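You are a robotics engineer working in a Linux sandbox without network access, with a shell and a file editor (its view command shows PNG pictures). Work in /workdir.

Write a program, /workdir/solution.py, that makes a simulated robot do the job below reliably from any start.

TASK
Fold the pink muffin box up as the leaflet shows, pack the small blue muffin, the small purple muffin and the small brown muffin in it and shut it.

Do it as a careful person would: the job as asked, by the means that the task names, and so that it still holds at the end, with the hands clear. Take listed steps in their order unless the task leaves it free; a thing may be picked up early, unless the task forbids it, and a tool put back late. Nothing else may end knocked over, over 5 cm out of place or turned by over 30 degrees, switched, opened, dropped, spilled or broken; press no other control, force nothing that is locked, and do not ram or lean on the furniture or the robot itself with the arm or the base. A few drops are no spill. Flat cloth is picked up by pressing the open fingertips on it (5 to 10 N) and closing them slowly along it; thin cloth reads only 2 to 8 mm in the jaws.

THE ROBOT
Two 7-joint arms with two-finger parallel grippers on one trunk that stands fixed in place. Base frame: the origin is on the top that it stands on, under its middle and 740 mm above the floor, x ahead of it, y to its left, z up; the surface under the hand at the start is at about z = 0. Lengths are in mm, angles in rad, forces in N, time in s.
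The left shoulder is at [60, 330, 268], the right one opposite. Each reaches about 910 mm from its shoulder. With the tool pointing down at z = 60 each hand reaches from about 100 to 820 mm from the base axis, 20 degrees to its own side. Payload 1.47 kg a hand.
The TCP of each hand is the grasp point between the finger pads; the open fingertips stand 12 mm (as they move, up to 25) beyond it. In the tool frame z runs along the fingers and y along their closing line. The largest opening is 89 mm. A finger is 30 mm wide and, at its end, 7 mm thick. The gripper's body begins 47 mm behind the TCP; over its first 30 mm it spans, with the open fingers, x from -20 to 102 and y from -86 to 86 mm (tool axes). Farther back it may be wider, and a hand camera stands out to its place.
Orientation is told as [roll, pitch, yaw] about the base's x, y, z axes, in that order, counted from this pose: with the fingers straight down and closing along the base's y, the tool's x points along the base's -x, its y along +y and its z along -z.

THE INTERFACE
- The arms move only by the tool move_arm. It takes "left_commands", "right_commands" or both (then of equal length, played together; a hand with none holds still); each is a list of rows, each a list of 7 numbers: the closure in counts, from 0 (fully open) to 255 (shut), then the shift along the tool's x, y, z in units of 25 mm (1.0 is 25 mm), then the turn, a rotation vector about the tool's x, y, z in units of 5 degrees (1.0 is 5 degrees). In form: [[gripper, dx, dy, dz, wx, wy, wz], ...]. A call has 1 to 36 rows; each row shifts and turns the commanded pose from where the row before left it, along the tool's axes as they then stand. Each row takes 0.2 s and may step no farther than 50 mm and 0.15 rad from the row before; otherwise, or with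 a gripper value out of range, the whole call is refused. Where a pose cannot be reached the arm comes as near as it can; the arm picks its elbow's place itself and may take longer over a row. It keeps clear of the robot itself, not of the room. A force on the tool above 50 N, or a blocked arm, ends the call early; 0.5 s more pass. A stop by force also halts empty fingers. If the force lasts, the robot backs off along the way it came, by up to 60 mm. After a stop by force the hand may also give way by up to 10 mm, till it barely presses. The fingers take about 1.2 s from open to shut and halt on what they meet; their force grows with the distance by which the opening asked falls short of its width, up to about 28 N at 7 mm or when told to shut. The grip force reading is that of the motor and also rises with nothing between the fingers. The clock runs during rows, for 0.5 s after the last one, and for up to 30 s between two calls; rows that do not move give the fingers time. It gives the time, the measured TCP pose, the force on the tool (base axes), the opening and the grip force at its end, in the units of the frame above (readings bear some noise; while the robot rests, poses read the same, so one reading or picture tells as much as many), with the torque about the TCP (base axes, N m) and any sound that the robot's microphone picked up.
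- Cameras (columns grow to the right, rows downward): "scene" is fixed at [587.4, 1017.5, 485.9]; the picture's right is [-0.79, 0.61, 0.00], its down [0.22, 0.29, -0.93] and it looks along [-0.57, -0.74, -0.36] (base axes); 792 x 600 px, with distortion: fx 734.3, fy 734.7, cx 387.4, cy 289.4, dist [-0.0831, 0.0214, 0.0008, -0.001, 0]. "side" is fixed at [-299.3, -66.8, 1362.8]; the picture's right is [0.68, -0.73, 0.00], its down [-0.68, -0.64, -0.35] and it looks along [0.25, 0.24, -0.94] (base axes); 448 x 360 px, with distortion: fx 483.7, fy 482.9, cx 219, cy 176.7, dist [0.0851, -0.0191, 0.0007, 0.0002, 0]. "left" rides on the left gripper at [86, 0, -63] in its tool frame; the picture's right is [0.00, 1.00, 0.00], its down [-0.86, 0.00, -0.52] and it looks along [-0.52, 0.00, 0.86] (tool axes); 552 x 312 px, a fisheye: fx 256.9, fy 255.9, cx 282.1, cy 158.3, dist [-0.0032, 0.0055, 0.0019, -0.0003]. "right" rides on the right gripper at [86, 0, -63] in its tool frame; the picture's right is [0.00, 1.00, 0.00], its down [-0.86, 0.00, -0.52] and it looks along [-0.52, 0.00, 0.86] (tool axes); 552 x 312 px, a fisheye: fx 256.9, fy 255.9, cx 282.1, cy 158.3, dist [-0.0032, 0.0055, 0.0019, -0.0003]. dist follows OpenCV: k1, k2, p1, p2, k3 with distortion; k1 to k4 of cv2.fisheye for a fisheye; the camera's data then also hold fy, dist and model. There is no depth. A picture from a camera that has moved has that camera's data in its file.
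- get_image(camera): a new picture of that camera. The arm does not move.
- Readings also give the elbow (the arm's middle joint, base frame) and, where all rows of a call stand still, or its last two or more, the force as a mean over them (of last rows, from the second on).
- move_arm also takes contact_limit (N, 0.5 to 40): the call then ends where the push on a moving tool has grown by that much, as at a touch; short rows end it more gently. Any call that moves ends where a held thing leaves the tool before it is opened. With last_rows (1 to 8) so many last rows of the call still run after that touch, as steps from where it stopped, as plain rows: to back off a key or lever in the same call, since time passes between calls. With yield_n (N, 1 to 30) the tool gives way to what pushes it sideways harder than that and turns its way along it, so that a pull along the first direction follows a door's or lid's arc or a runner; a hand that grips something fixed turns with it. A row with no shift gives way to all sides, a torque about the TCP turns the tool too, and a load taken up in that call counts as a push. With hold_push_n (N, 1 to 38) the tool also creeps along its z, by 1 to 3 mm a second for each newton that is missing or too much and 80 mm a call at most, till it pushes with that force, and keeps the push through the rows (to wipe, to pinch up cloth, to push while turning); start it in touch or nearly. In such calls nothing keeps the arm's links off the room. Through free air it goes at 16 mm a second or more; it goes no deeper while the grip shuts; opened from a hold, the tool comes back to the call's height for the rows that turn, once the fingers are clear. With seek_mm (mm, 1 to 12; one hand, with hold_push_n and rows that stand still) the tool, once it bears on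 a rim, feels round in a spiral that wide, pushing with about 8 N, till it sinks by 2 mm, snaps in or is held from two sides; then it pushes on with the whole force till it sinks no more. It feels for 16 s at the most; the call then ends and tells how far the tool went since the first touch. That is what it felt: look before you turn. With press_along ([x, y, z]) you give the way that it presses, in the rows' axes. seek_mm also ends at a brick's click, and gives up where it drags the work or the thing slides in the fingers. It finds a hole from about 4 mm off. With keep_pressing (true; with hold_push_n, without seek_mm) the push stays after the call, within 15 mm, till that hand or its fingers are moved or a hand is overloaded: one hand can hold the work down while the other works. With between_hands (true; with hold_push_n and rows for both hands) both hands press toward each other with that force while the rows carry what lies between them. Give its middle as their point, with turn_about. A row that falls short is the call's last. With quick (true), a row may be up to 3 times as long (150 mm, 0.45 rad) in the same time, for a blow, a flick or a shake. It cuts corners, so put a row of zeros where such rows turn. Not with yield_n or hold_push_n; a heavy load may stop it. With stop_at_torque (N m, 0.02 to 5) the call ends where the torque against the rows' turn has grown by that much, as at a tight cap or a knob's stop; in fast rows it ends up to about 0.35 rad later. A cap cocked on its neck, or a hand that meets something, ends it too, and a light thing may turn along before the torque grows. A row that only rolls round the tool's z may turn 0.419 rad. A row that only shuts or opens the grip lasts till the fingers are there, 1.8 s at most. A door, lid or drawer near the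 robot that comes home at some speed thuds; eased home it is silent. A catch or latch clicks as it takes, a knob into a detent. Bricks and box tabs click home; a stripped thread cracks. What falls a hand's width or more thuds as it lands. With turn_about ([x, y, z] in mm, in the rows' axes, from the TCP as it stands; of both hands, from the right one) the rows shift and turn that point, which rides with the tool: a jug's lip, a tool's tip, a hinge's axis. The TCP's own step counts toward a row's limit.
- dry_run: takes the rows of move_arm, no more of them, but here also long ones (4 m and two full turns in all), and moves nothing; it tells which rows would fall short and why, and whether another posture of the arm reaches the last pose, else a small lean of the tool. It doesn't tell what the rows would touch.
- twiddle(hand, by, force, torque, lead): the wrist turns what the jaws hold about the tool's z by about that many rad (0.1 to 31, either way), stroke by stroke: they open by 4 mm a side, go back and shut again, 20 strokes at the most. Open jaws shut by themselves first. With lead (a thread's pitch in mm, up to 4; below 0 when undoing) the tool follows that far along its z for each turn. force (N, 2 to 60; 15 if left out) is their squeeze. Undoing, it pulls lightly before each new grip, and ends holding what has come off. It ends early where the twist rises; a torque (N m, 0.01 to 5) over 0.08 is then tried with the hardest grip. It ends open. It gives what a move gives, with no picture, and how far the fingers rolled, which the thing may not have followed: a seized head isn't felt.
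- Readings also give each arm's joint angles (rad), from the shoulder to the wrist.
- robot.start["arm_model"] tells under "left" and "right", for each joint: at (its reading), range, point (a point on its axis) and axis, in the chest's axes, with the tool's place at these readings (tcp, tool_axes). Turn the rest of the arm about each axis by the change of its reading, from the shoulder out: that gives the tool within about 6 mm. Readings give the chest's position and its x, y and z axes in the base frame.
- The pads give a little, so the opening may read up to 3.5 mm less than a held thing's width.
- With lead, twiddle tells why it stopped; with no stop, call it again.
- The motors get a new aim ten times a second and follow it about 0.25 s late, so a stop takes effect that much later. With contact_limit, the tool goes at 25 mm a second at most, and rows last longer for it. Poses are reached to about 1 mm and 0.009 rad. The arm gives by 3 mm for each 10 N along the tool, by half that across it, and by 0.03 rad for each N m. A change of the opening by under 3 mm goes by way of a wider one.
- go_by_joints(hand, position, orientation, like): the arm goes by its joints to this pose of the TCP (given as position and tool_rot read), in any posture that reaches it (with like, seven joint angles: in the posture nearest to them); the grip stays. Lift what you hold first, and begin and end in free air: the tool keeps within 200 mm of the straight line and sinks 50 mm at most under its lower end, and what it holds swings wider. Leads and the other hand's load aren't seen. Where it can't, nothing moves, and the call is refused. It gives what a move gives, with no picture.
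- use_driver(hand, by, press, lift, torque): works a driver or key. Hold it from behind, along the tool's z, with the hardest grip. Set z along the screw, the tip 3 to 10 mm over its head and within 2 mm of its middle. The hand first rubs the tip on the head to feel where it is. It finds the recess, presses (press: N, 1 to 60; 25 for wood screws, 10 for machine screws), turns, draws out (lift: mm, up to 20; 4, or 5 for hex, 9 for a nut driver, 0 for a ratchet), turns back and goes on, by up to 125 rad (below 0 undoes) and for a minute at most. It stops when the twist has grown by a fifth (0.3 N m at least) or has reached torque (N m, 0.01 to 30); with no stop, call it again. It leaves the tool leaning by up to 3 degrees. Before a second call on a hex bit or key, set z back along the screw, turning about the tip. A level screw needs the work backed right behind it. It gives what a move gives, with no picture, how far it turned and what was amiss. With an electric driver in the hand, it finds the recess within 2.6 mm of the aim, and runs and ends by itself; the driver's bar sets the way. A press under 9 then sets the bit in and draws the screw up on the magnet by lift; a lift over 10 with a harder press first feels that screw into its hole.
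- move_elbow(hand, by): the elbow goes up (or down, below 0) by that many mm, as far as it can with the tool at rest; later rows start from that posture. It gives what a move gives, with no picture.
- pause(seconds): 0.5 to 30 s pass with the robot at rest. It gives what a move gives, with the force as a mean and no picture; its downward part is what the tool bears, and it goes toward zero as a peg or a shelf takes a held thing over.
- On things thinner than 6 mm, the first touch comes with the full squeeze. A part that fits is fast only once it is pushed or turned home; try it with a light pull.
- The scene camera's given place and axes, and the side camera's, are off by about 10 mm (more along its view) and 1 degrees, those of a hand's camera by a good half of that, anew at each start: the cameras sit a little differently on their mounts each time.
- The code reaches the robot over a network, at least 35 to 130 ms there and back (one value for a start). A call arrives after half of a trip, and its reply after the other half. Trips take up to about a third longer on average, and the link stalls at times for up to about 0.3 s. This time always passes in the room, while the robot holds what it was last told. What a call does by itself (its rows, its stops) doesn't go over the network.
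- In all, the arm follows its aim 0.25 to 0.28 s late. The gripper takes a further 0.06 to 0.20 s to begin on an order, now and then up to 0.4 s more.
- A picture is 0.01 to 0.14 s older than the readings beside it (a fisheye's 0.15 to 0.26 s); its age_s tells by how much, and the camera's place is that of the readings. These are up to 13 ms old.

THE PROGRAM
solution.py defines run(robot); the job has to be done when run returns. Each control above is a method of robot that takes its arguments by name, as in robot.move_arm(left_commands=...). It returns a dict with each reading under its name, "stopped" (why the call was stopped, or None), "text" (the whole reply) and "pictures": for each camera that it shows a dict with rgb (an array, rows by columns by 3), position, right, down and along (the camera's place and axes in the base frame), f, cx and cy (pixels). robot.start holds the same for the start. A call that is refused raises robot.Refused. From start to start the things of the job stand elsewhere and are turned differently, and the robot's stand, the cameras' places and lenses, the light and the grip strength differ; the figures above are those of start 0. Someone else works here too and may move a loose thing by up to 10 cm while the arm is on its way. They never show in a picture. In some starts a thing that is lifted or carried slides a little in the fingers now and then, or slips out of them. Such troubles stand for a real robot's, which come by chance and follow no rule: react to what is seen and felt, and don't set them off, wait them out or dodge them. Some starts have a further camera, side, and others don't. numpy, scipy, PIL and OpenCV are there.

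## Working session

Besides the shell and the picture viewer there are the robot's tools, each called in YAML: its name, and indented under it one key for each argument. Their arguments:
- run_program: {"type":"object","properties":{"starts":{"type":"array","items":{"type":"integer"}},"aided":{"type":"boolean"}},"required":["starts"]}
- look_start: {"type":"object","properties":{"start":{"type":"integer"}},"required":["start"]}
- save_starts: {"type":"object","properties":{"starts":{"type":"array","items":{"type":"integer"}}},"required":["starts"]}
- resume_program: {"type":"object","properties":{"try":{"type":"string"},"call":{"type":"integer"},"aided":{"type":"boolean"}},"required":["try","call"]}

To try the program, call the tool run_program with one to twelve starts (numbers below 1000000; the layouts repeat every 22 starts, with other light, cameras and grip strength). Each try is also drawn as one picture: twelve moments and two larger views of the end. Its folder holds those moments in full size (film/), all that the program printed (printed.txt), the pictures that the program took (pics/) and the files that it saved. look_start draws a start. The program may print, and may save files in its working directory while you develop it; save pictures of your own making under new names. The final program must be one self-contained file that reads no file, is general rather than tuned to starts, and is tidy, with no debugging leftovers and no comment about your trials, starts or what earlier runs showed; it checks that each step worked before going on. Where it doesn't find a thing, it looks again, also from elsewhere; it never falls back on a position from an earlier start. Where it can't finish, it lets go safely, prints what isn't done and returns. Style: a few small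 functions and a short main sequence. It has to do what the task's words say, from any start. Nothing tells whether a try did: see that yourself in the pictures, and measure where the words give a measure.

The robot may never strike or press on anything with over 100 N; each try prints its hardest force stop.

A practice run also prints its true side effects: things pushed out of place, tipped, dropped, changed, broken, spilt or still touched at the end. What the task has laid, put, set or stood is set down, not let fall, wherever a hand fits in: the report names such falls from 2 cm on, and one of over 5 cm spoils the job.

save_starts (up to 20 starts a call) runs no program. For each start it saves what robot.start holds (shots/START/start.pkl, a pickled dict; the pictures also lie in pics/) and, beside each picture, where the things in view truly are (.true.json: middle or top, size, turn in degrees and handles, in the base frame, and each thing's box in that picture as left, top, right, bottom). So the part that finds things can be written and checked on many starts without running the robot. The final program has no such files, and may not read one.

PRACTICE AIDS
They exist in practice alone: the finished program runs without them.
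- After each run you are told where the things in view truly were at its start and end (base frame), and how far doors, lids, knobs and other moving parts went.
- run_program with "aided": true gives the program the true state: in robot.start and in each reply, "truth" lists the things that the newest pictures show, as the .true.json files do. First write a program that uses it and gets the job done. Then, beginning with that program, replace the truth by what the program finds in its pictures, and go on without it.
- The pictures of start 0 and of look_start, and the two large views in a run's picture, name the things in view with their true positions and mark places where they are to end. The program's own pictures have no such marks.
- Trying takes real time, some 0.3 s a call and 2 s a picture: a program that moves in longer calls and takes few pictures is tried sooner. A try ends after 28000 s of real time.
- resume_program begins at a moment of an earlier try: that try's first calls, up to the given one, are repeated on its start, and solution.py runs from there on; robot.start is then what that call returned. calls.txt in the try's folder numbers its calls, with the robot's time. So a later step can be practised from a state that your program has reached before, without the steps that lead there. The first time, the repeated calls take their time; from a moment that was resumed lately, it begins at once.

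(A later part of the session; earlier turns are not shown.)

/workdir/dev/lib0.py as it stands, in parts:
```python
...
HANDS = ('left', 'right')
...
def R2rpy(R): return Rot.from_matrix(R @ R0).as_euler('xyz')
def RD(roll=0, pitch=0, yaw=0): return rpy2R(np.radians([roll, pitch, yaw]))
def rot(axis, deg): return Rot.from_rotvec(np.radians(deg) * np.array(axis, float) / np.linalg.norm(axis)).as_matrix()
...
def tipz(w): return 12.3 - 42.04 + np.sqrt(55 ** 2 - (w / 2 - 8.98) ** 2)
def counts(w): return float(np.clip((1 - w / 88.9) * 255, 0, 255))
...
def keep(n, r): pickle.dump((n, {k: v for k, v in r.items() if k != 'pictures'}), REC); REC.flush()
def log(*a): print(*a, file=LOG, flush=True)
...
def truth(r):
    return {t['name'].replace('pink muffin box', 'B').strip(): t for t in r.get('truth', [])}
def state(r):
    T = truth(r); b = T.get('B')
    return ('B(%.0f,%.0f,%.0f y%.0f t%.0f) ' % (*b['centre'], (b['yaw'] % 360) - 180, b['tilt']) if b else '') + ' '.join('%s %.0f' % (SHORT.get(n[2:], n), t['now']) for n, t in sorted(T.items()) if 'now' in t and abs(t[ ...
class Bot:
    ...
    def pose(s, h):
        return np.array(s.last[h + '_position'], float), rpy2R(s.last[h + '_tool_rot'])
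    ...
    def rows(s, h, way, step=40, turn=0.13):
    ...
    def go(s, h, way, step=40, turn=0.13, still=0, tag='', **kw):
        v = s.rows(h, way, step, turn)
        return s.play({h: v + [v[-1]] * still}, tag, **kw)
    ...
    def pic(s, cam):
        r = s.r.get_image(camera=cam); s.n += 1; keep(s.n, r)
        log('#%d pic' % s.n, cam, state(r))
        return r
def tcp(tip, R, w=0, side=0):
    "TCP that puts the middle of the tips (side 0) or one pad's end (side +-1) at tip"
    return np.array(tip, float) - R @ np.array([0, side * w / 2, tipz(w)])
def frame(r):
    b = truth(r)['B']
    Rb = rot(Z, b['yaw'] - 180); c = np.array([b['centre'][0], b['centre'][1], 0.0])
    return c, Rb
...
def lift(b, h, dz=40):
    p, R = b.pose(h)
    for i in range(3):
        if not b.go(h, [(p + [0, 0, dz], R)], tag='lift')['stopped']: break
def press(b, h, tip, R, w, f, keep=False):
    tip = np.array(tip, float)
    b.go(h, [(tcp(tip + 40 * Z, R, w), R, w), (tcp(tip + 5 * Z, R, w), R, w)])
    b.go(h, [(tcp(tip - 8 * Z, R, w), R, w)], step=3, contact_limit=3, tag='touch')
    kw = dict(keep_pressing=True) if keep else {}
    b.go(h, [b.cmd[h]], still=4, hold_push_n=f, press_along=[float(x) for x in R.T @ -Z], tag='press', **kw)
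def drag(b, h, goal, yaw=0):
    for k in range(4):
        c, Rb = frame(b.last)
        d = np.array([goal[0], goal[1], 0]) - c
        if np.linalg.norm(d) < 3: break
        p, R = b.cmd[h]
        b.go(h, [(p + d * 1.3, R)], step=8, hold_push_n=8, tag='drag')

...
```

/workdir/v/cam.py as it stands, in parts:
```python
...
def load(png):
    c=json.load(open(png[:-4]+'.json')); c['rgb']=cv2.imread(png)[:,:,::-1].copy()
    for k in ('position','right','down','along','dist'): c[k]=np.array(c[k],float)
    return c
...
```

```bash
cd /workdir; cat > v/kin.py <<'E'
import numpy as np, pickle
from scipy.spatial.transform import Rotation as Rot
S=pickle.load(open('/workdir/shots/0/start.pkl','rb'))
CH=np.array([0,0,267.8])
R0=np.diag([-1.,1,-1])
def rodr(a,t):
    K=np.array([[0,-a[2],a[1]],[a[2],0,-a[0]],[-a[1],a[0],0]]); return np.eye(3)+np.sin(t)*K+(1-np.cos(t))*K@K
class Arm:
    def __init__(s,h,S=S):
        m=S['arm_model'][h]; s.h=h
        s.at=np.array(m['at']); s.rng=np.array(m['range']); s.pt=np.array(m['point'])+CH
        s.ax=np.array(m['axis']); s.ax/=np.linalg.norm(s.ax,axis=1)[:,None]
        s.tcp=np.array(m['tcp'])+CH; s.R=Rot.from_matrix(np.array(m['tool_axes']).T).as_matrix()
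    def fk(s,q):
        R=np.eye(3); t=np.zeros(3); P=[];A=[]
        for i in range(7):
            P.append(R@s.pt[i]+t); A.append(R@s.ax[i])
            Q=rodr(s.ax[i],q[i]-s.at[i]); t=R@(s.pt[i]-Q@s.pt[i])+t; R=R@Q
        return R@s.tcp+t,R@s.R,np.array(P),np.array(A)
    def ik(s,q,p,R,it=30,q0=None,k=0.0):
        q=np.array(q,float)
        for _ in range(it):
            pp,RR,P,A=s.fk(q)
            e=np.r_[(p-pp)/300,Rot.from_matrix(R@RR.T).as_rotvec()]
            J=np.vstack([np.cross(A,pp-P).T/300,A.T])
            Ji=J.T@np.linalg.inv(J@J.T+1e-5*np.eye(6))
            d=Ji@e
            if q0 is not None: d=d+k*(np.eye(7)-Ji@J)@(q0-q)
            n=np.abs(d).max()
            q+=d*min(1,0.15/max(n,1e-9))
            if n<1e-4: break
        return q
def recs(d):
    f=open(d+'/rec.pkl','rb'); R=[]
    try:
        while 1: R.append(pickle.load(f))
    except EOFError: pass
    return R
E
python3 - <<'E'
import sys; sys.path.insert(0,'v')
from kin import *
np.set_printoptions(precision=0,suppress=True,linewidth=200)
for run,h in [('008_start0','right'),('008_start0','left'),('009_start0','right')]:
    a=Arm(h); prev=None
    for n,r in recs('runs/'+run):
        if h+'_position' not in r: continue
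        p=np.array(r[h+'_position']);R=Rot.from_euler('xyz',r[h+'_tool_rot']).as_matrix()@R0; q=np.array(r[h+'_joint angles'])
        if prev is not None and np.abs(q-prev).max()>0.1:
            print(run,h,n,p,'fk err',a.fk(q)[0]-p,np.degrees(q),'pred',np.degrees(a.ik(prev,p,R)-q))
        prev=q
import glob
for i in range(0,20,2):
    s=pickle.load(open(f'shots/{i}/start.pkl','rb')); print(i,s['left_position'],s['left_tool_rot'],np.degrees(s['left_joint angles']),s['right_position'],np.degrees(s['right_joint angles']))
E
MUJOCO_GL=osmesa python3 -c "
import mujoco
m=mujoco.MjModel.from_xml_string('<mujoco><worldbody><geom size=\"1\"/></worldbody></mujoco>');r=mujoco.Renderer(m);print('osmesa ok')" 2>&1 | tail -1;  MUJOCO_GL=egl python3 -c "
import mujoco
m=mujoco.MjModel.from_xml_string('<mujoco><worldbody><geom size=\"1\"/></worldbody></mujoco>');r=mujoco.Renderer(m);print('egl ok')" 2>&1 | tail -1
```

```text
008_start0 right 2 [195. 186.  33.] fk err [1. 1. 0.] [  63.   29.   13.  113.  -10.   39. -118.] pred [-1.  0.  1.  0. -1.  0.  1.]
008_start0 right 5 [151.  15.  27.] fk err [-0.  0. -0.] [  55.    4.   19.  153.   -3.   23. -122.] pred [ 2. -0. -2.  0.  0.  0. -0.]
008_start0 right 6 [145. -28.  27.] fk err [-0.  0. -0.] [  55.   -3.   20.  161.    3.   21. -128.] pred [-0. -0.  0.  0.  0.  0. -0.]
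008_start0 right 7 [143. -31.  63.] fk err [-0. -0. -0.] [  57.  -12.   19.  161.    8.   31. -131.] pred [-1. -0.  1. -0.  0.  0. -0.]
008_start0 right 9 [160. -50.  28.] fk err [-0.  0. -0.] [  54.   -6.   18.  164.    4.   23. -133.] pred [-0. -0.  0.  0.  0.  0. -0.]
008_start0 left 12 [252. 160. 200.] fk err [-0. -0. -0.] [-23. -72.  49. 153.  46.  90.  86.] pred [-15. -17.   2.  -2.   9.  16. -11.]
008_start0 left 13 [251.  83.  21.] fk err [-0.  0. -0.] [-33. -59.  92. 153.  76.  65.  89.] pred [ 0. -5. -1. -0.  2.  5. -1.]
009_start0 right 3 [259.  20.  25.] fk err [ 0. -0.  0.] [ 41.  12.  18. 142.  -4.  28. -27.] pred [ 1. -0. -1. -0.  1.  0. -0.]
009_start0 right 7 [245.  23.  29.] fk err [ 1. -1. -0.] [ 63.   9.   3. 146. -53.  25.  26.] pred [-1.  0.  1. -0. -0.  0. -0.]
009_start0 right 10 [243.  21.  28.] fk err [0. 0. 0.] [ 47.  10.  15. 145.  -7.  25. -21.] pred [ 1. -0. -1.  0.  1. -0. -0.]
009_start0 right 15 [264.  15.  91.] fk err [-0.  0.  0.] [ 43.   0.  16. 142.   0.  37. -30.] pred [-1.  0.  0. -0. -0.  0. -0.]
0 [67.8, 730.3, 283.1] [0.0, 0.0, 0.0] [-88. -15.  -1. 123.  -0.  72.  91.] [388.0, 52.8, 262.8] [  45.    5.    4.  105.   -1.   70. -130.]
2 [68.0, 730.4, 333.4] [0.0, 0.0, 0.0] [-87. -15.  -2. 116.  -1.  80.  92.] [388.5, 49.1, 303.4] [  44.    4.    5.   99.   -0.   76. -131.]
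4 [67.9, 730.1, 267.3] [0.0, 0.0, 0.0] [-89. -15.  -0. 126.   0.  69.  91.] [462.4, 20.7, 288.2] [  34.   11.    8.   94.   -2.   76. -138.]
6 [67.9, 730.5, 307.9] [0.0, 0.0, 0.0] [-87. -15.  -1. 120.  -0.  76.  92.] [384.7, 74.5, 314.0] [  47.    8.    4.   94.   -1.   79. -128.]
8 [392.0, 245.9, 325.3] [0.0, 0.0, 0.0] [  71.  -39.  -41.  125.  -24.   87. -141.] [554.5, -95.1, 267.3] [  -4.   16.   34.   93.  -10.   74. -148.]
10 [68.4, 730.5, 342.6] [0.0, 0.0, 0.0] [-88. -15.  -1. 114.  -0.  81.  91.] [386.0, 67.0, 262.2] [  46.    7.    5.  103.   -1.   70. -129.]
12 [421.1, 192.1, 274.3] [0.0, 0.0, 0.0] [  38.  -18.  -15.  127.   -5.   71. -155.] [408.8, -216.8, 272.8] [  78.  -35.  -48.  129.  -26.   77. -138.]
14 [68.1, 730.5, 342.6] [0.0, 0.0, 0.0] [-87. -15.  -1. 114.  -0.  81.  92.] [461.5, 33.8, 280.2] [  36.   12.    6.   93.   -2.   75. -137.]
16 [408.6, 217.6, 257.1] [0.0, -0.002, 0.002] [  87.  -42.  -54.  131.  -34.   79. -131.] [571.2, -103.2, 258.9] [ -14.   22.   46.   91.  -16.   74. -145.]
18 [68.0, 730.6, 314.3] [0.0, 0.0, 0.0] [-87. -15.  -1. 119.  -0.  77.  92.] [386.0, 66.7, 276.3] [  47.    7.    4.  101.   -1.   72. -129.]
AttributeError: 'NoneType' object has no attribute 'glGetError'
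AttributeError: 'NoneType' object has no attribute 'eglQueryString'
```

```bash
cd /workdir; cat >> dev/lib0.py <<'E'
def rodr(a, t):
    K = np.array([[0, -a[2], a[1]], [a[2], 0, -a[0]], [-a[1], a[0], 0]]); return np.eye(3) + np.sin(t) * K + (1 - np.cos(t)) * K @ K
class Arm:
    def __init__(s, h, m):
        CH = np.array([0, 0, 267.8]); s.h = h
        s.at = np.array(m['at']); s.rng = np.array(m['range']); s.pt = np.array(m['point']) + CH
        s.ax = np.array(m['axis']); s.ax /= np.linalg.norm(s.ax, axis=1)[:, None]
        s.tcp = np.array(m['tcp']) + CH; s.R = Rot.from_matrix(np.array(m['tool_axes']).T).as_matrix()
    def fk(s, q):
        R = np.eye(3); t = np.zeros(3); P = []; A = []
        for i in range(7):
            P.append(R @ s.pt[i] + t); A.append(R @ s.ax[i])
            Q = rodr(s.ax[i], q[i] - s.at[i]); t = R @ (s.pt[i] - Q @ s.pt[i]) + t; R = R @ Q
        return R @ s.tcp + t, R @ s.R, np.array(P), np.array(A)
    def ik(s, q, p, R, it=60, q0=None, k=0.0):
        q = np.array(q, float)
        for _ in range(it):
            pp, RR, P, A = s.fk(q)
            e = np.r_[(p - pp) / 300, Rot.from_matrix(R @ RR.T).as_rotvec()]
            J = np.vstack([np.cross(A, pp - P).T / 300, A.T])
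            Ji = J.T @ np.linalg.inv(J @ J.T + 1e-5 * np.eye(6))
            d = Ji @ e
            if q0 is not None: d = d + k * (np.eye(7) - Ji @ J) @ (q0 - q)
            n = np.abs(d).max(); q += d * min(1, 0.15 / max(n, 1e-9))
            if n < 1e-4: break
        return q
    def posture(s, p, R):
        d = p - 150 * R[:, 2] - s.pt[0]; az = np.arctan2(d[1], d[0]); yaw = np.arctan2(-R[1, 0], -R[0, 0])
        sg = s.ax[0][2] > 0
        q7 = (np.pi + (az - yaw) * (1 if sg else -1) + np.pi) % (2 * np.pi) - np.pi
        q0 = np.array([az if sg else -az, 0, 0, 2.3, 0, 0.8, q7])
        return s.ik(q0, p, R, q0=q0, k=0.3)
def arms(robot):
    m = robot.start.get('arm_model') or pickle.load(open('/workdir/shots/0/start.pkl', 'rb'))['arm_model']
    return {h: Arm(h, m[h]) for h in HANDS}
def joints(b, h, p, R):
    p = np.array(p, float); q = arms(b.r)[h].posture(p, R)
    b.last = b.r.go_by_joints(hand=h, position=[float(x) for x in p], orientation=[float(x) for x in R2rpy(R)], like=[float(x) for x in q]); b.n += 1; keep(b.n, b.last)
    b.cmd[h] = (p, R)
    log('#%d joints' % b.n, h, b.pose(h)[0], np.degrees(q).round(), np.degrees(b.last[h + '_joint angles']).round(), b.last['stopped'])
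def dry(b, h, way, step=10):
    p, R = b.cmd[h]; rows = []; P = b.rows(h, way[:-1], 1000, 10) if len(way) > 1 else []
    cmd = b.cmd[h]; b.cmd[h] = P[-1][:2] if P else cmd; P += b.rows(h, way[-1:], step); b.cmd[h] = cmd
    for q, Q, w in P:
        rows.append([float(x) for x in (counts(w), *(R.T @ (q - p) / 25), *(np.degrees(Rot.from_matrix(R.T @ Q).as_rotvec()) / 5))]); p, R = q, Q
    t = b.r.dry_run(**{h + '_commands': rows})['text']; b.n += 1
    import re
    m = re.search(r'rows? (\d+)', t)
    return (P[int(m.group(1)) - 1][0].round() if m else None), t[:150]
E
cat > dev/e9.py <<'E'
def main(robot):
    b = Bot(robot)
    joints(b,'left',(300,330,330),RD(0,0,-90))
    joints(b,'right',(280,-20,300),RD(0,0,-30))
    h='right'; B=np.array([60,-330,0])
    for z in (25,80,150):
      for az,yaw in [(70,-20),(30,-60)]:
        d=rot(Z,az)@X
        log(z,az,dry(b,h,[(B+400*d+z*Z,RD(0,0,yaw),0),(B+80*d+z*Z,RD(0,0,yaw),0)]))
    for y in (-120,-90,-60,0,60,90,120,160):
        log('pole',y,dry(b,h,[((250,y,25),RD(0,0,-90),0),((-60,y,25),RD(0,0,-90),0)]))
    for z in (70,120,200,300):
        log('pole z',z,dry(b,h,[((250,0,z),RD(0,0,-90),0),((-60,0,z),RD(0,0,-90),0)]))
    c,Rb = frame(b.last)
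    b.go('right',[((250,100,200),RD(0,0,-20),0)])
    press(b,'right',c+[0,30,3],RD(0,0,-20),0,8)
    drag(b,'right',(165,20))
    lift(b,'right')
    c,Rb = frame(b.pic('side'))
    press(b,'right',c+Rb@[25,-110,3],Rb@RD(0,0,0),80,28,True)
    b.go('left',[((290,160,200),RD(0,0,-90),0)])
    h='left'
    o = Rb@X; C = c+Rb@[76.5,40,1.5]
    R = Rb@RD(0,0,-90)
    def hand(u,z): return (tcp(C+(u+7)*o+z*Z,R,0),R,0)
    b.go(h,[hand(57,40),hand(57,4)],still=2)
    b.go(h,[hand(57,-6)],step=2,contact_limit=3,tag='touch')
    p,Q=b.pose(h); z0=(p+Q@[0,0,tipz(0)]-C)[2]; log('z0',z0)
    b.go(h,[hand(57,z0+0.2)],still=2)
    b.go(h,[hand(45,z0+0.2)],step=1,contact_limit=5,tag='edge')
    p,Q=b.pose(h); u0=(p+Q@[0,0,tipz(0)]-C)@o-7; log('u0',u0)
    for th in [0,10,20,30,40]:
        t=np.radians(th); r=u0*np.cos(t)-4*np.cos(t)**2
        b.go(h,[hand(r,z0+u0*np.sin(t)*0.95)],step=3,still=4,tag='th %d'%th)
    if truth(b.last)['B left side']['now']<20: raise Abort
    for u,z in [(25,31),(10,38),(0,39),(10,38),(20,36),(0,39),(-10,38),(-20,34),(-10,38),(0,39),(10,39),(-20,34),(-30,25),(-35,18),(-20,34),(-10,38),(0,39),(10,39)]:
        b.go(h,[hand(u,z)],step=5,still=4,tag='%d %d'%(u,z))
    log(state(robot.pause(seconds=10)))
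    log(state(robot.pause(seconds=30)))
E
dev/mk e9
```

```text
(no output)
```

run_program:
  starts: [0]
  aided: true

```text
start 0: the program ran to its end; ended at 44 s after 41 calls; force stops 0; side effects: muffin box is still touched; muffin box lid is still touched; picture: runs/013_start0/film.png
truly, at the start (base frame, mm): pink muffin box middle [194.0, 155.0, 2.0], turned 176.0 degrees; small blue muffin middle [206.0, 473.0, 21.0], turned -111.0 degrees; pink muffin box inside top [194.0, 153.0, 3.0], turned 176.0 degrees; small purple muffin middle [121.0, 497.0, 21.0], turned -41.0 degrees; small brown muffin middle [42.0, 537.0, 21.0], turned 29.0 degrees; box leaflet middle [417.0, 121.0, 133.0], turned -92.0 degrees; pink muffin box left back ear middle [289.0, 41.0, 2.0], turned to 0.0 degrees (shut 90.0, open 0.0); pink muffin box left side middle [296.0, 148.0, 2.0], turned to -0.0 degrees (shut 90.0, open 0.0); pink muffin box left lid wing middle [271.0, -64.0, 2.0], turned to 0.0 degrees (shut 90.0, open 0.0); pink muffin box back wall middle [187.0, 48.0, 2.0], turned to -0.0 degrees (shut 90.0, open 0.0); pink muffin box left front ear middle [303.0, 255.0, 2.0], turned to -0.0 degrees (shut 90.0, open 0.0); pink muffin box lid middle [180.0, -54.0, 2.0], turned to 0.0 degrees (shut 90.0, open 0.0); folded blue t-shirt middle [292.0, 871.0, 31.0], turned -89.0 degrees; long platter middle [123.0, 501.0, 6.0], turned 69.0 degrees; folded navy t-shirt middle [295.0, 875.0, 10.0], turned -91.0 degrees; pink muffin box front wall middle [202.0, 262.0, 2.0], turned to -0.0 degrees (shut 90.0, open 0.0)
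truly, at the end (base frame, mm): pink muffin box middle [165.0, 22.0, 2.0], turned 178.0 degrees; small blue muffin middle [206.0, 473.0, 21.0], turned -111.0 degrees; pink muffin box inside top [165.0, 21.0, 3.0], turned 178.0 degrees; small purple muffin middle [121.0, 497.0, 21.0], turned -41.0 degrees; small brown muffin middle [42.0, 537.0, 21.0], turned 29.0 degrees; pink muffin box back wall middle [161.0, -85.0, 1.0], turned to -0.0 degrees (shut 90.0, open 0.0); pink muffin box left side middle [267.0, 18.0, 2.0], turned to 0.3 degrees (shut 90.0, open 0.0); pink muffin box left back ear middle [263.0, -89.0, 2.0], turned to 0.3 degrees (shut 90.0, open 0.0); pink muffin box left front ear middle [272.0, 126.0, 2.0], turned to 0.0 degrees (shut 90.0, open 0.0); pink muffin box lid middle [157.0, -187.0, 1.0], turned to 0.0 degrees (shut 90.0, open 0.0); pink muffin box left lid wing middle [248.0, -194.0, 2.0], turned to 0.2 degrees (shut 90.0, open 0.0); pink muffin box right back ear middle [59.0, -80.0, 2.0], turned to 0.1 degrees (shut 90.0, open 0.0); box leaflet middle [420.0, 121.0, 133.0], turned -92.0 degrees; pink muffin box front wall middle [170.0, 129.0, 2.0], turned to 0.0 degrees (shut 90.0, open 0.0); pink muffin box right lid wing middle [65.0, -186.0, 2.0], turned to 0.1 degrees (shut 90.0, open 0.0); pink muffin box wall top middle [171.0, 158.0, 2.0], turned to 0.0 degrees (shut 90.0, open 0.0)
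truly, parts that move: pink muffin box left back ear turns from 90 (shut) to 0 (open) degrees: 0 at the start, 0 to 0.3 on the way, 0.3 at the end; pink muffin box left side turns from 90 (shut) to 0 (open) degrees: -0 at the start, -0 to 0.3 on the way, 0.3 at the end; pink muffin box left lid wing turns from 90 (shut) to 0 (open) degrees: 0 at the start, 0 to 0.2 on the way, 0.2 at the end; pink muffin box back wall turns from 90 (shut) to 0 (open) degrees: -0 at the start, -0 to -0 on the way, -0 at the end; pink muffin box left front ear turns from 90 (shut) to 0 (open) degrees: -0 at the start, -0 to -0 on the way, 0 at the end; pink muffin box lid turns from 90 (shut) to 0 (open) degrees: 0 at the start, 0 to 0.1 on the way, 0 at the end; pink muffin box front wall turns from 90 (shut) to 0 (open) degrees: -0 at the start, -0 to -0 on the way, 0 at the end; pink muffin box inner wall turns from 90 (shut) to 0 (open) degrees: 0 at the start, 0 to 0 on the way, -0 at the end
```

```bash
cd /workdir; dev/lg
```

```text
runs/013_start0
#1 joints left [299.2 329.7 329.4] [ -0. -47.  -0. 138.  -0.  89.  90.] [ -2. -48.   1. 138.   1.  89.  89.] None
#2 joints right [279.7 -20.1 299.6] [ 55. -19.   0. 124.   0.  75. -95.] [ 54. -19.   1. 125.   0.  74. -96.] None
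25 70 (array([ 118., -170.,   25.]), 'right hand would fall short: row 24, 25, 26, 27, 28, 29, 30, 31, 32, 33 (row 24: joint 4 at its end (1 is at the shoulder); short by 10.0 mm and 0.0 r')
25 30 (array([ 207., -245.,   25.]), 'right hand would fall short: row 24, 25, 26, 27, 28, 29, 30, 31, 32, 33 (row 24: joint 4 at its end (1 is at the shoulder); short by 10.0 mm and 0.0 r')
80 70 (array([ 108., -198.,   80.]), 'right hand would fall short: row 27, 28, 29, 30, 31, 32, 33 (row 27: joint 2, 4 at its end (1 is at the shoulder); short by 12.0 mm and 0.0 rad; no cl')
80 30 (array([ 190., -255.,   80.]), "right hand would fall short: row 26, 27, 28, 29, 30, 31, 32, 33 (row 26: the arm would meet the robot's body; short by 6.0 mm and 0.0 rad; no clear po")
150 70 (array([ 108., -198.,  150.]), "right hand would fall short: row 27, 28, 29, 30, 31, 32, 33 (row 27: the arm would meet the robot's body; short by 10.0 mm and 0.0 rad; no clear postu")
150 30 (array([ 181., -260.,  150.]), "right hand would fall short: row 27, 28, 29, 30, 31, 32, 33 (row 27: the arm would meet the robot's body; short by 10.0 mm and 0.0 rad; no clear postu")
pole -120 (array([  30., -120.,   25.]), "right hand would fall short: row 23, 24, 25, 26, 27, 28, 29, 30, 31, 32 (row 23: the arm would meet the robot's body; short by 5.0 mm and 0.0 rad; ano")
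pole -90 (array([ 40., -90.,  25.]), "right hand would fall short: row 22, 23, 24, 25, 26, 27, 28, 29, 30, 31, 32 (row 22: the arm would meet the robot's body; short by 5.0 mm and 0.0 rad;")
pole -60 (array([ 70., -60.,  25.]), "right hand would fall short: row 19, 20, 21, 22, 23, 24, 25, 26, 27, 28, 29, 30, 31, 32 (row 19: the arm would meet the robot's body; short by 11.0 mm")
pole 0 (array([110.,   0.,  25.]), "right hand would fall short: row 15, 16, 17, 18, 19, 20, 21, 22, 23, 24, 25, 26, 27, 28, 29, 30, 31, 32 (row 15: the arm would meet the robot's body; ")
pole 60 (array([70., 60., 25.]), "right hand would fall short: row 19, 20, 21, 22, 23, 24, 25, 26, 27, 28, 29, 30, 31, 32 (row 19: the arm would meet the robot's body; short by 11.0 mm")
pole 90 (None, 'every row is in reach')
pole 120 (None, 'every row is in reach')
pole 160 (array([ 80., 160.,  25.]), 'right hand would fall short: row 18, 19, 20, 21, 22, 23, 24, 25, 26, 27, 28, 29, 30, 31, 32 (row 18: the arm would meet the other arm; short by 12.0 m')
pole z 70 (array([90.,  0., 70.]), "right hand would fall short: row 17, 18, 19, 20, 21, 22, 23, 24, 25, 26, 27, 28, 29, 30, 31, 32 (row 17: the arm would meet the robot's body; short by")
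pole z 120 (array([ 80.,   0., 120.]), "right hand would fall short: row 18, 19, 20, 21, 22, 23, 24, 25, 26, 27, 28, 29, 30, 31, 32 (row 18: the arm would meet the robot's body; short by 4.0")
pole z 200 (array([ 50.,   0., 200.]), "right hand would fall short: row 21, 22, 23, 24, 25, 26, 27, 28, 29, 30, 31, 32 (row 21: the arm would meet the robot's body; short by 12.0 mm and 0.0")
pole z 300 (array([ 30.,   0., 300.]), "right hand would fall short: row 23, 24, 25, 26, 27, 28, 29, 30, 31, 32 (row 23: the arm would meet the robot's body; short by 7.0 mm and 0.0 rad; no ")
#21 R[252 101 200] e[ 2. 0.7 -0.2] F[-0.6 0.3 0.1] w2.7 | B(194,155,2 y-4 t0)
#22 R[195 186 33] F[ 0.2 0.5 -0.2] w0.0 | B(194,155,2 y-4 t0)
#23 touch R[194 185 27] e[ 0.5 -0.3 7.8] F[ 0.4 -0.2 1.5] w0.0 row 4R: TOUCH | B(194,155,2 y-4 t0)
#24 press R[195 186 27] F[-0.6 -2.7 7.4] w0.0 | B(195,156,2 y-4 t0)
#25 drag R[159 13 27] e[2.6 3.2 0.1] F[0.5 3.3 7.1] w0.0 | B(172,50,1 y-3 t0)
#26 drag R[149 -27 27] F[0.6 3.2 6.8] w0.0 | B(165,22,2 y-2 t0)
#27 lift R[148 -31 63] e[-1.2 -3.2 -4.1] F[1. 0. 0.7] w0.0 | B(164,21,2 y-2 t0)
#28 pic side B(164,21,2 y-2 t0) 
#29 R[185 -92 21] e[ 0.2 -2.1 -3.1] F[0. 0. 0.] w80.6 | B(165,22,2 y-2 t0)
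#30 touch R[185 -91 19] e[ 0.2 -1.6 8.5] F[0.9 0.2 0.8] w80.6 row 3R: TOUCH | B(165,22,2 y-2 t0)
#31 press R[185 -89 16] e[ 0. 2.1 -3.2] F[-5.3 -3.1 24.7] w84.4 | B(165,22,2 y-2 t0)
#32 L[289 160 201] F[0.3 0.7 0.9] w0.0 | B(165,22,2 y-2 t0)
#33 L[305 55 29] F[-0.2 -0.1 -0.4] w0.0 | B(165,22,2 y-2 t0)
#34 touch L[305 55 29] e[-0.6 -0.8 8.9] F[-0.1 -0.3 0.7] w0.0 row 2L: TOUCH | B(165,22,2 y-2 t0)
z0 2.878353001998704
#35 L[306 56 30] F[-1. -0.2 1.3] w0.0 | B(165,22,2 y-2 t0)
#36 edge L[295 57 30] F[0.6 0.1 0. ] w0.0 | B(165,22,2 y-2 t0)
u0 45.9898588480257
#37 th 0 L[292 57 30] F[-0.1 -0.1 0.1] w0.0 | B(165,22,2 y-2 t0)
#38 th 10 L[292 57 37] e[2. 0.2 0.5] F[-0.2 -0.3 -0.1] w0.0 | B(165,22,2 y-2 t0)
#39 th 20 L[291 58 45] e[2.2 1.5 0.8] F[ 0. -0.1 0. ] w0.0 | B(165,22,2 y-2 t0)
#40 th 30 L[288 58 51] e[2. 1.2 0.3] F[-0. 0.1 -0.1] w0.0 | B(165,22,2 y-2 t0)
#41 th 40 L[283 58 58] F[ 0.1 -0.2 0. ] w0.0 | B(165,22,2 y-2 t0)
ABORTED
```

```bash
cd /workdir; ls; ls dev v runs; cat dev/lib0.py
```

```text
__pycache__
dev
pics
runs
shots
solution.py
start0
v
dev:
e1.py
e2.py
e3.py
e4.py
e5.py
e6.py
e7.py
e8.py
e9.py
lg
lib0.py
mk

runs:
002_start0
003_start0
004_start0
005_start0
006_start0
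007_start0
008_start0
009_start0
010_start0
011_start0
012_start0
013_start0

v:
a.png
cam.py
kin.py
mont.py
scenes.png
sides.png
import numpy as np, cv2, time, os, pickle
from scipy.spatial.transform import Rotation as Rot
np.set_printoptions(precision=1, suppress=True, linewidth=200)
R0 = np.diag([-1.0, 1.0, -1.0])
HANDS = ('left', 'right')
def rpy2R(r): return Rot.from_euler('xyz', r).as_matrix() @ R0
def R2rpy(R): return Rot.from_matrix(R @ R0).as_euler('xyz')
def RD(roll=0, pitch=0, yaw=0): return rpy2R(np.radians([roll, pitch, yaw]))
def rot(axis, deg): return Rot.from_rotvec(np.radians(deg) * np.array(axis, float) / np.linalg.norm(axis)).as_matrix()
X, Y, Z = np.eye(3)
def tipz(w): return 12.3 - 42.04 + np.sqrt(55 ** 2 - (w / 2 - 8.98) ** 2)
def counts(w): return float(np.clip((1 - w / 88.9) * 255, 0, 255))
VERB = [0]; ABORT = [1]
class Abort(Exception): pass
LOG = open('log.txt', 'w')
REC = open('rec.pkl', 'wb')
def keep(n, r): pickle.dump((n, {k: v for k, v in r.items() if k != 'pictures'}), REC); REC.flush()
def log(*a): print(*a, file=LOG, flush=True)
SHORT = {'back wall':'BW','front wall':'FW','inner wall':'IW','wall top':'WT','left back ear':'LBE','left front ear':'LFE','left side':'LS','right back ear':'RBE','right front ear':'RFE','right side':'RS','lid':'LID','lid flap':'FL','left lid wing':'LW','right lid wing':'RW'}
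def truth(r):
    return {t['name'].replace('pink muffin box', 'B').strip(): t for t in r.get('truth', [])}
def state(r):
    T = truth(r); b = T.get('B')
    return ('B(%.0f,%.0f,%.0f y%.0f t%.0f) ' % (*b['centre'], (b['yaw'] % 360) - 180, b['tilt']) if b else '') + ' '.join('%s %.0f' % (SHORT.get(n[2:], n), t['now']) for n, t in sorted(T.items()) if 'now' in t and abs(t['now']) > 1.5)
class Bot:
    def __init__(s, robot):
        s.r = robot; s.last = robot.start; s.n = 0
        s.w = {h: s.last[h + '_grip_width'] for h in HANDS}
        s.cmd = {h: s.pose(h) for h in HANDS}
    def pose(s, h):
        return np.array(s.last[h + '_position'], float), rpy2R(s.last[h + '_tool_rot'])
    def force(s, h):
        return np.array(s.last.get(h + '_mean force', s.last[h + '_wrist_force']))
    def rows(s, h, way, step=40, turn=0.13):
        p, R = s.cmd[h]; out = []; w0 = s.w[h]
        for w in way:
            q, Q = np.array(w[0], float), w[1]
            w1 = w[2] if len(w) > 2 and w[2] is not None else w0
            rv = Rot.from_matrix(R.T @ Q).as_rotvec()
            n = max(1, int(np.ceil(max(np.linalg.norm(q - p) / step, np.linalg.norm(rv) / turn) - 1e-6)))
            for i in range(1, n + 1):
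                out.append((p + (q - p) * i / n, R @ Rot.from_rotvec(rv * i / n).as_matrix(), w0 + (w1 - w0) * i / n))
            p, R, w0 = q, Q, w1
        return out
    def play(s, poses, tag='', **kw):
        n = max(len(v) for v in poses.values())
        poses = {h: v + [v[-1]] * (n - len(v)) for h, v in poses.items()}
        for i in range(0, n, 36):
            args = {}
            for h, v in poses.items():
                p, R = s.cmd[h]; rows = []
                for q, Q, w in v[i:i + 36]:
                    rows.append([float(x) for x in (counts(w), *(R.T @ (q - p) / 25), *(np.degrees(Rot.from_matrix(R.T @ Q).as_rotvec()) / 5))])
                    p, R = q, Q
                args[h + '_commands'] = rows; s.cmd[h] = (p, R); s.w[h] = w
            s.last = s.r.move_arm(**args, **kw); s.n += 1; keep(s.n, s.last)
            if s.last['stopped'] or 'hold_push_n' in kw:
                for h in poses: s.cmd[h] = s.pose(h)
            if s.last['stopped']: break
        t = s.last['text']; line = '#%d %s ' % (s.n, tag)
        for h in poses:
            p, R = s.pose(h); e = p - poses[h][-1][0]
            line += '%s%s %sF%s w%.1f ' % (h[0].upper(), p.round().astype(int), 'e%s ' % e if np.abs(e).max() > 1.5 else '', s.force(h), s.last[h + '_grip_width'])
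            if VERB[0] or 'block' in t: line += 'q%s el%s ' % (np.degrees(s.last[h + '_joint angles']).round(), s.last[h + '_elbow'])
        log(' '.join((line + short(s.last['stopped']) + ' | ' + state(s.last) + ' ' + ' '.join(l for l in t.split('\n') if 'sound' in l or 'short by' in l or 'hear' in l or 'leant' in l)).split()))
        if ABORT[0] and ('blocked' in t or 'out of reach' in t):
            s.pic('scene'); s.pic('side'); raise Abort()
        return s.last
    def go(s, h, way, step=40, turn=0.13, still=0, tag='', **kw):
        v = s.rows(h, way, step, turn)
        return s.play({h: v + [v[-1]] * still}, tag, **kw)
    def go2(s, ways, step=40, turn=0.13, still=0, tag='', **kw):
        P = {h: s.rows(h, w, step, turn) for h, w in ways.items()}
        return s.play({h: v + [v[-1]] * still for h, v in P.items()}, tag, **kw)
    def pic(s, cam):
        r = s.r.get_image(camera=cam); s.n += 1; keep(s.n, r)
        log('#%d pic' % s.n, cam, state(r))
        return r
def tcp(tip, R, w=0, side=0):
    "TCP that puts the middle of the tips (side 0) or one pad's end (side +-1) at tip"
    return np.array(tip, float) - R @ np.array([0, side * w / 2, tipz(w)])
def frame(r):
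    b = truth(r)['B']
    Rb = rot(Z, b['yaw'] - 180); c = np.array([b['centre'][0], b['centre'][1], 0.0])
    return c, Rb
def short(t):
    if not t: return ''
    t = t.replace('the force on the tool changed by as much as was asked', 'TOUCH').replace('stopped in ', '')
    return t.split('; the commanded')[0].replace(' (right hand)', 'R').replace(' (left hand)', 'L')
def lift(b, h, dz=40):
    p, R = b.pose(h)
    for i in range(3):
        if not b.go(h, [(p + [0, 0, dz], R)], tag='lift')['stopped']: break
def press(b, h, tip, R, w, f, keep=False):
    tip = np.array(tip, float)
    b.go(h, [(tcp(tip + 40 * Z, R, w), R, w), (tcp(tip + 5 * Z, R, w), R, w)])
    b.go(h, [(tcp(tip - 8 * Z, R, w), R, w)], step=3, contact_limit=3, tag='touch')
    kw = dict(keep_pressing=True) if keep else {}
    b.go(h, [b.cmd[h]], still=4, hold_push_n=f, press_along=[float(x) for x in R.T @ -Z], tag='press', **kw)
def drag(b, h, goal, yaw=0):
    for k in range(4):
        c, Rb = frame(b.last)
        d = np.array([goal[0], goal[1], 0]) - c
        if np.linalg.norm(d) < 3: break
        p, R = b.cmd[h]
        b.go(h, [(p + d * 1.3, R)], step=8, hold_push_n=8, tag='drag')

def run(robot):
    try: main(robot)
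    except Abort: log('ABORTED')
def rodr(a, t):
    K = np.array([[0, -a[2], a[1]], [a[2], 0, -a[0]], [-a[1], a[0], 0]]); return np.eye(3) + np.sin(t) * K + (1 - np.cos(t)) * K @ K
class Arm:
    def __init__(s, h, m):
        CH = np.array([0, 0, 267.8]); s.h = h
        s.at = np.array(m['at']); s.rng = np.array(m['range']); s.pt = np.array(m['point']) + CH
        s.ax = np.array(m['axis']); s.ax /= np.linalg.norm(s.ax, axis=1)[:, None]
        s.tcp = np.array(m['tcp']) + CH; s.R = Rot.from_matrix(np.array(m['tool_axes']).T).as_matrix()
    def fk(s, q):
        R = np.eye(3); t = np.zeros(3); P = []; A = []
        for i in range(7):
            P.append(R @ s.pt[i] + t); A.append(R @ s.ax[i])
            Q = rodr(s.ax[i], q[i] - s.at[i]); t = R @ (s.pt[i] - Q @ s.pt[i]) + t; R = R @ Q
        return R @ s.tcp + t, R @ s.R, np.array(P), np.array(A)
    def ik(s, q, p, R, it=60, q0=None, k=0.0):
        q = np.array(q, float)
        for _ in range(it):
            pp, RR, P, A = s.fk(q)
            e = np.r_[(p - pp) / 300, Rot.from_matrix(R @ RR.T).as_rotvec()]
            J = np.vstack([np.cross(A, pp - P).T / 300, A.T])
            Ji = J.T @ np.linalg.inv(J @ J.T + 1e-5 * np.eye(6))
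            d = Ji @ e
            if q0 is not None: d = d + k * (np.eye(7) - Ji @ J) @ (q0 - q)
            n = np.abs(d).max(); q += d * min(1, 0.15 / max(n, 1e-9))
            if n < 1e-4: break
        return q
    def posture(s, p, R):
        d = p - 150 * R[:, 2] - s.pt[0]; az = np.arctan2(d[1], d[0]); yaw = np.arctan2(-R[1, 0], -R[0, 0])
        sg = s.ax[0][2] > 0
        q7 = (np.pi + (az - yaw) * (1 if sg else -1) + np.pi) % (2 * np.pi) - np.pi
        q0 = np.array([az if sg else -az, 0, 0, 2.3, 0, 0.8, q7])
        return s.ik(q0, p, R, q0=q0, k=0.3)
def arms(robot):
    m = robot.start.get('arm_model') or pickle.load(open('/workdir/shots/0/start.pkl', 'rb'))['arm_model']
    return {h: Arm(h, m[h]) for h in HANDS}
def joints(b, h, p, R):
    p = np.array(p, float); q = arms(b.r)[h].posture(p, R)
    b.last = b.r.go_by_joints(hand=h, position=[float(x) for x in p], orientation=[float(x) for x in R2rpy(R)], like=[float(x) for x in q]); b.n += 1; keep(b.n, b.last)
    b.cmd[h] = (p, R)
    log('#%d joints' % b.n, h, b.pose(h)[0], np.degrees(q).round(), np.degrees(b.last[h + '_joint angles']).round(), b.last['stopped'])
def dry(b, h, way, step=10):
    p, R = b.cmd[h]; rows = []; P = b.rows(h, way[:-1], 1000, 10) if len(way) > 1 else []
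    cmd = b.cmd[h]; b.cmd[h] = P[-1][:2] if P else cmd; P += b.rows(h, way[-1:], step); b.cmd[h] = cmd
    for q, Q, w in P:
        rows.append([float(x) for x in (counts(w), *(R.T @ (q - p) / 25), *(np.degrees(Rot.from_matrix(R.T @ Q).as_rotvec()) / 5))]); p, R = q, Q
    t = b.r.dry_run(**{h + '_commands': rows})['text']; b.n += 1
    import re
    m = re.search(r'rows? (\d+)', t)
    return (P[int(m.group(1)) - 1][0].round() if m else None), t[:150]
```

```bash
cd /workdir; cat dev/e9.py; cat dev/mk dev/lg; cat v/cam.py v/mont.py; cat start0/pics/000_scene.true.json 2>/dev/null | head -100
```

```text
def main(robot):
    b = Bot(robot)
    joints(b,'left',(300,330,330),RD(0,0,-90))
    joints(b,'right',(280,-20,300),RD(0,0,-30))
    h='right'; B=np.array([60,-330,0])
    for z in (25,80,150):
      for az,yaw in [(70,-20),(30,-60)]:
        d=rot(Z,az)@X
        log(z,az,dry(b,h,[(B+400*d+z*Z,RD(0,0,yaw),0),(B+80*d+z*Z,RD(0,0,yaw),0)]))
    for y in (-120,-90,-60,0,60,90,120,160):
        log('pole',y,dry(b,h,[((250,y,25),RD(0,0,-90),0),((-60,y,25),RD(0,0,-90),0)]))
    for z in (70,120,200,300):
        log('pole z',z,dry(b,h,[((250,0,z),RD(0,0,-90),0),((-60,0,z),RD(0,0,-90),0)]))
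    c,Rb = frame(b.last)
    b.go('right',[((250,100,200),RD(0,0,-20),0)])
    press(b,'right',c+[0,30,3],RD(0,0,-20),0,8)
    drag(b,'right',(165,20))
    lift(b,'right')
    c,Rb = frame(b.pic('side'))
    press(b,'right',c+Rb@[25,-110,3],Rb@RD(0,0,0),80,28,True)
    b.go('left',[((290,160,200),RD(0,0,-90),0)])
    h='left'
    o = Rb@X; C = c+Rb@[76.5,40,1.5]
    R = Rb@RD(0,0,-90)
    def hand(u,z): return (tcp(C+(u+7)*o+z*Z,R,0),R,0)
    b.go(h,[hand(57,40),hand(57,4)],still=2)
    b.go(h,[hand(57,-6)],step=2,contact_limit=3,tag='touch')
    p,Q=b.pose(h); z0=(p+Q@[0,0,tipz(0)]-C)[2]; log('z0',z0)
    b.go(h,[hand(57,z0+0.2)],still=2)
    b.go(h,[hand(45,z0+0.2)],step=1,contact_limit=5,tag='edge')
    p,Q=b.pose(h); u0=(p+Q@[0,0,tipz(0)]-C)@o-7; log('u0',u0)
    for th in [0,10,20,30,40]:
        t=np.radians(th); r=u0*np.cos(t)-4*np.cos(t)**2
        b.go(h,[hand(r,z0+u0*np.sin(t)*0.95)],step=3,still=4,tag='th %d'%th)
    if truth(b.last)['B left side']['now']<20: raise Abort
    for u,z in [(25,31),(10,38),(0,39),(10,38),(20,36),(0,39),(-10,38),(-20,34),(-10,38),(0,39),(10,39),(-20,34),(-30,25),(-35,18),(-20,34),(-10,38),(0,39),(10,39)]:
        b.go(h,[hand(u,z)],step=5,still=4,tag='%d %d'%(u,z))
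    log(state(robot.pause(seconds=10)))
    log(state(robot.pause(seconds=30)))
#!/bin/bash
cd /workdir; cat dev/lib0.py dev/$1.py > solution.py; python3 -m py_compile solution.py
#!/bin/bash
cd /workdir; d=$(ls -d runs/* | tail -1); echo $d; tail -n ${1:-200} $d/log.txt
import json, cv2, numpy as np
def load(png):
    c=json.load(open(png[:-4]+'.json')); c['rgb']=cv2.imread(png)[:,:,::-1].copy()
    for k in ('position','right','down','along','dist'): c[k]=np.array(c[k],float)
    return c
def project(c,P):
    P=np.asarray(P,float)-c['position']
    x,y,z=P@c['right'],P@c['down'],P@c['along']
    d=c['dist']
    if c['model']=='fisheye':
        r=np.hypot(x,y)+1e-9; t=np.arctan2(r,z); td=t*(1+d[0]*t**2+d[1]*t**4+d[2]*t**6+d[3]*t**8)
        u,v=x/r*td,y/r*td
    else:
        z=np.maximum(z,1e-6);a,b=x/z,y/z;r2=np.minimum(a*a+b*b,2);k=1+d[0]*r2+d[1]*r2**2+d[4]*r2**3
        u=a*k+2*d[2]*a*b+d[3]*(r2+2*a*a);v=b*k+d[2]*(r2+2*b*b)+2*d[3]*a*b
    return np.stack([c['f']*u+c['cx'],c['fy']*v+c['cy']],-1)
def plane(c,o,ex,ey,w,h,s):
    X,Y=np.meshgrid(np.arange(int(w*s))/s,np.arange(int(h*s))/s)
    P=np.array(o)+X[...,None]*np.array(ex)+Y[...,None]*np.array(ey)
    uv=project(c,P).astype(np.float32)
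    return cv2.remap(c['rgb'],uv[...,0],uv[...,1],cv2.INTER_CUBIC)[:,:,::-1].copy()
import sys, cv2, numpy as np
def mont(files, cols, out, scale=1.0, labels=None):
    ims=[cv2.imread(f) if isinstance(f,str) else f for f in files]
    h=max(i.shape[0] for i in ims); w=max(i.shape[1] for i in ims)
    rows=(len(ims)+cols-1)//cols
    W=int(w*scale);H=int(h*scale)
    o=np.zeros((rows*H,cols*W,3),np.uint8)
    for k,i in enumerate(ims):
        i=cv2.resize(i,(int(i.shape[1]*scale),int(i.shape[0]*scale)),interpolation=cv2.INTER_AREA if scale<1 else cv2.INTER_CUBIC)
        if labels: cv2.putText(i,str(labels[k]),(4,16),0,0.5,(0,255,255),1)
        o[k//cols*H:k//cols*H+i.shape[0],k%cols*W:k%cols*W+i.shape[1]]=i
    cv2.imwrite(out,o)
```

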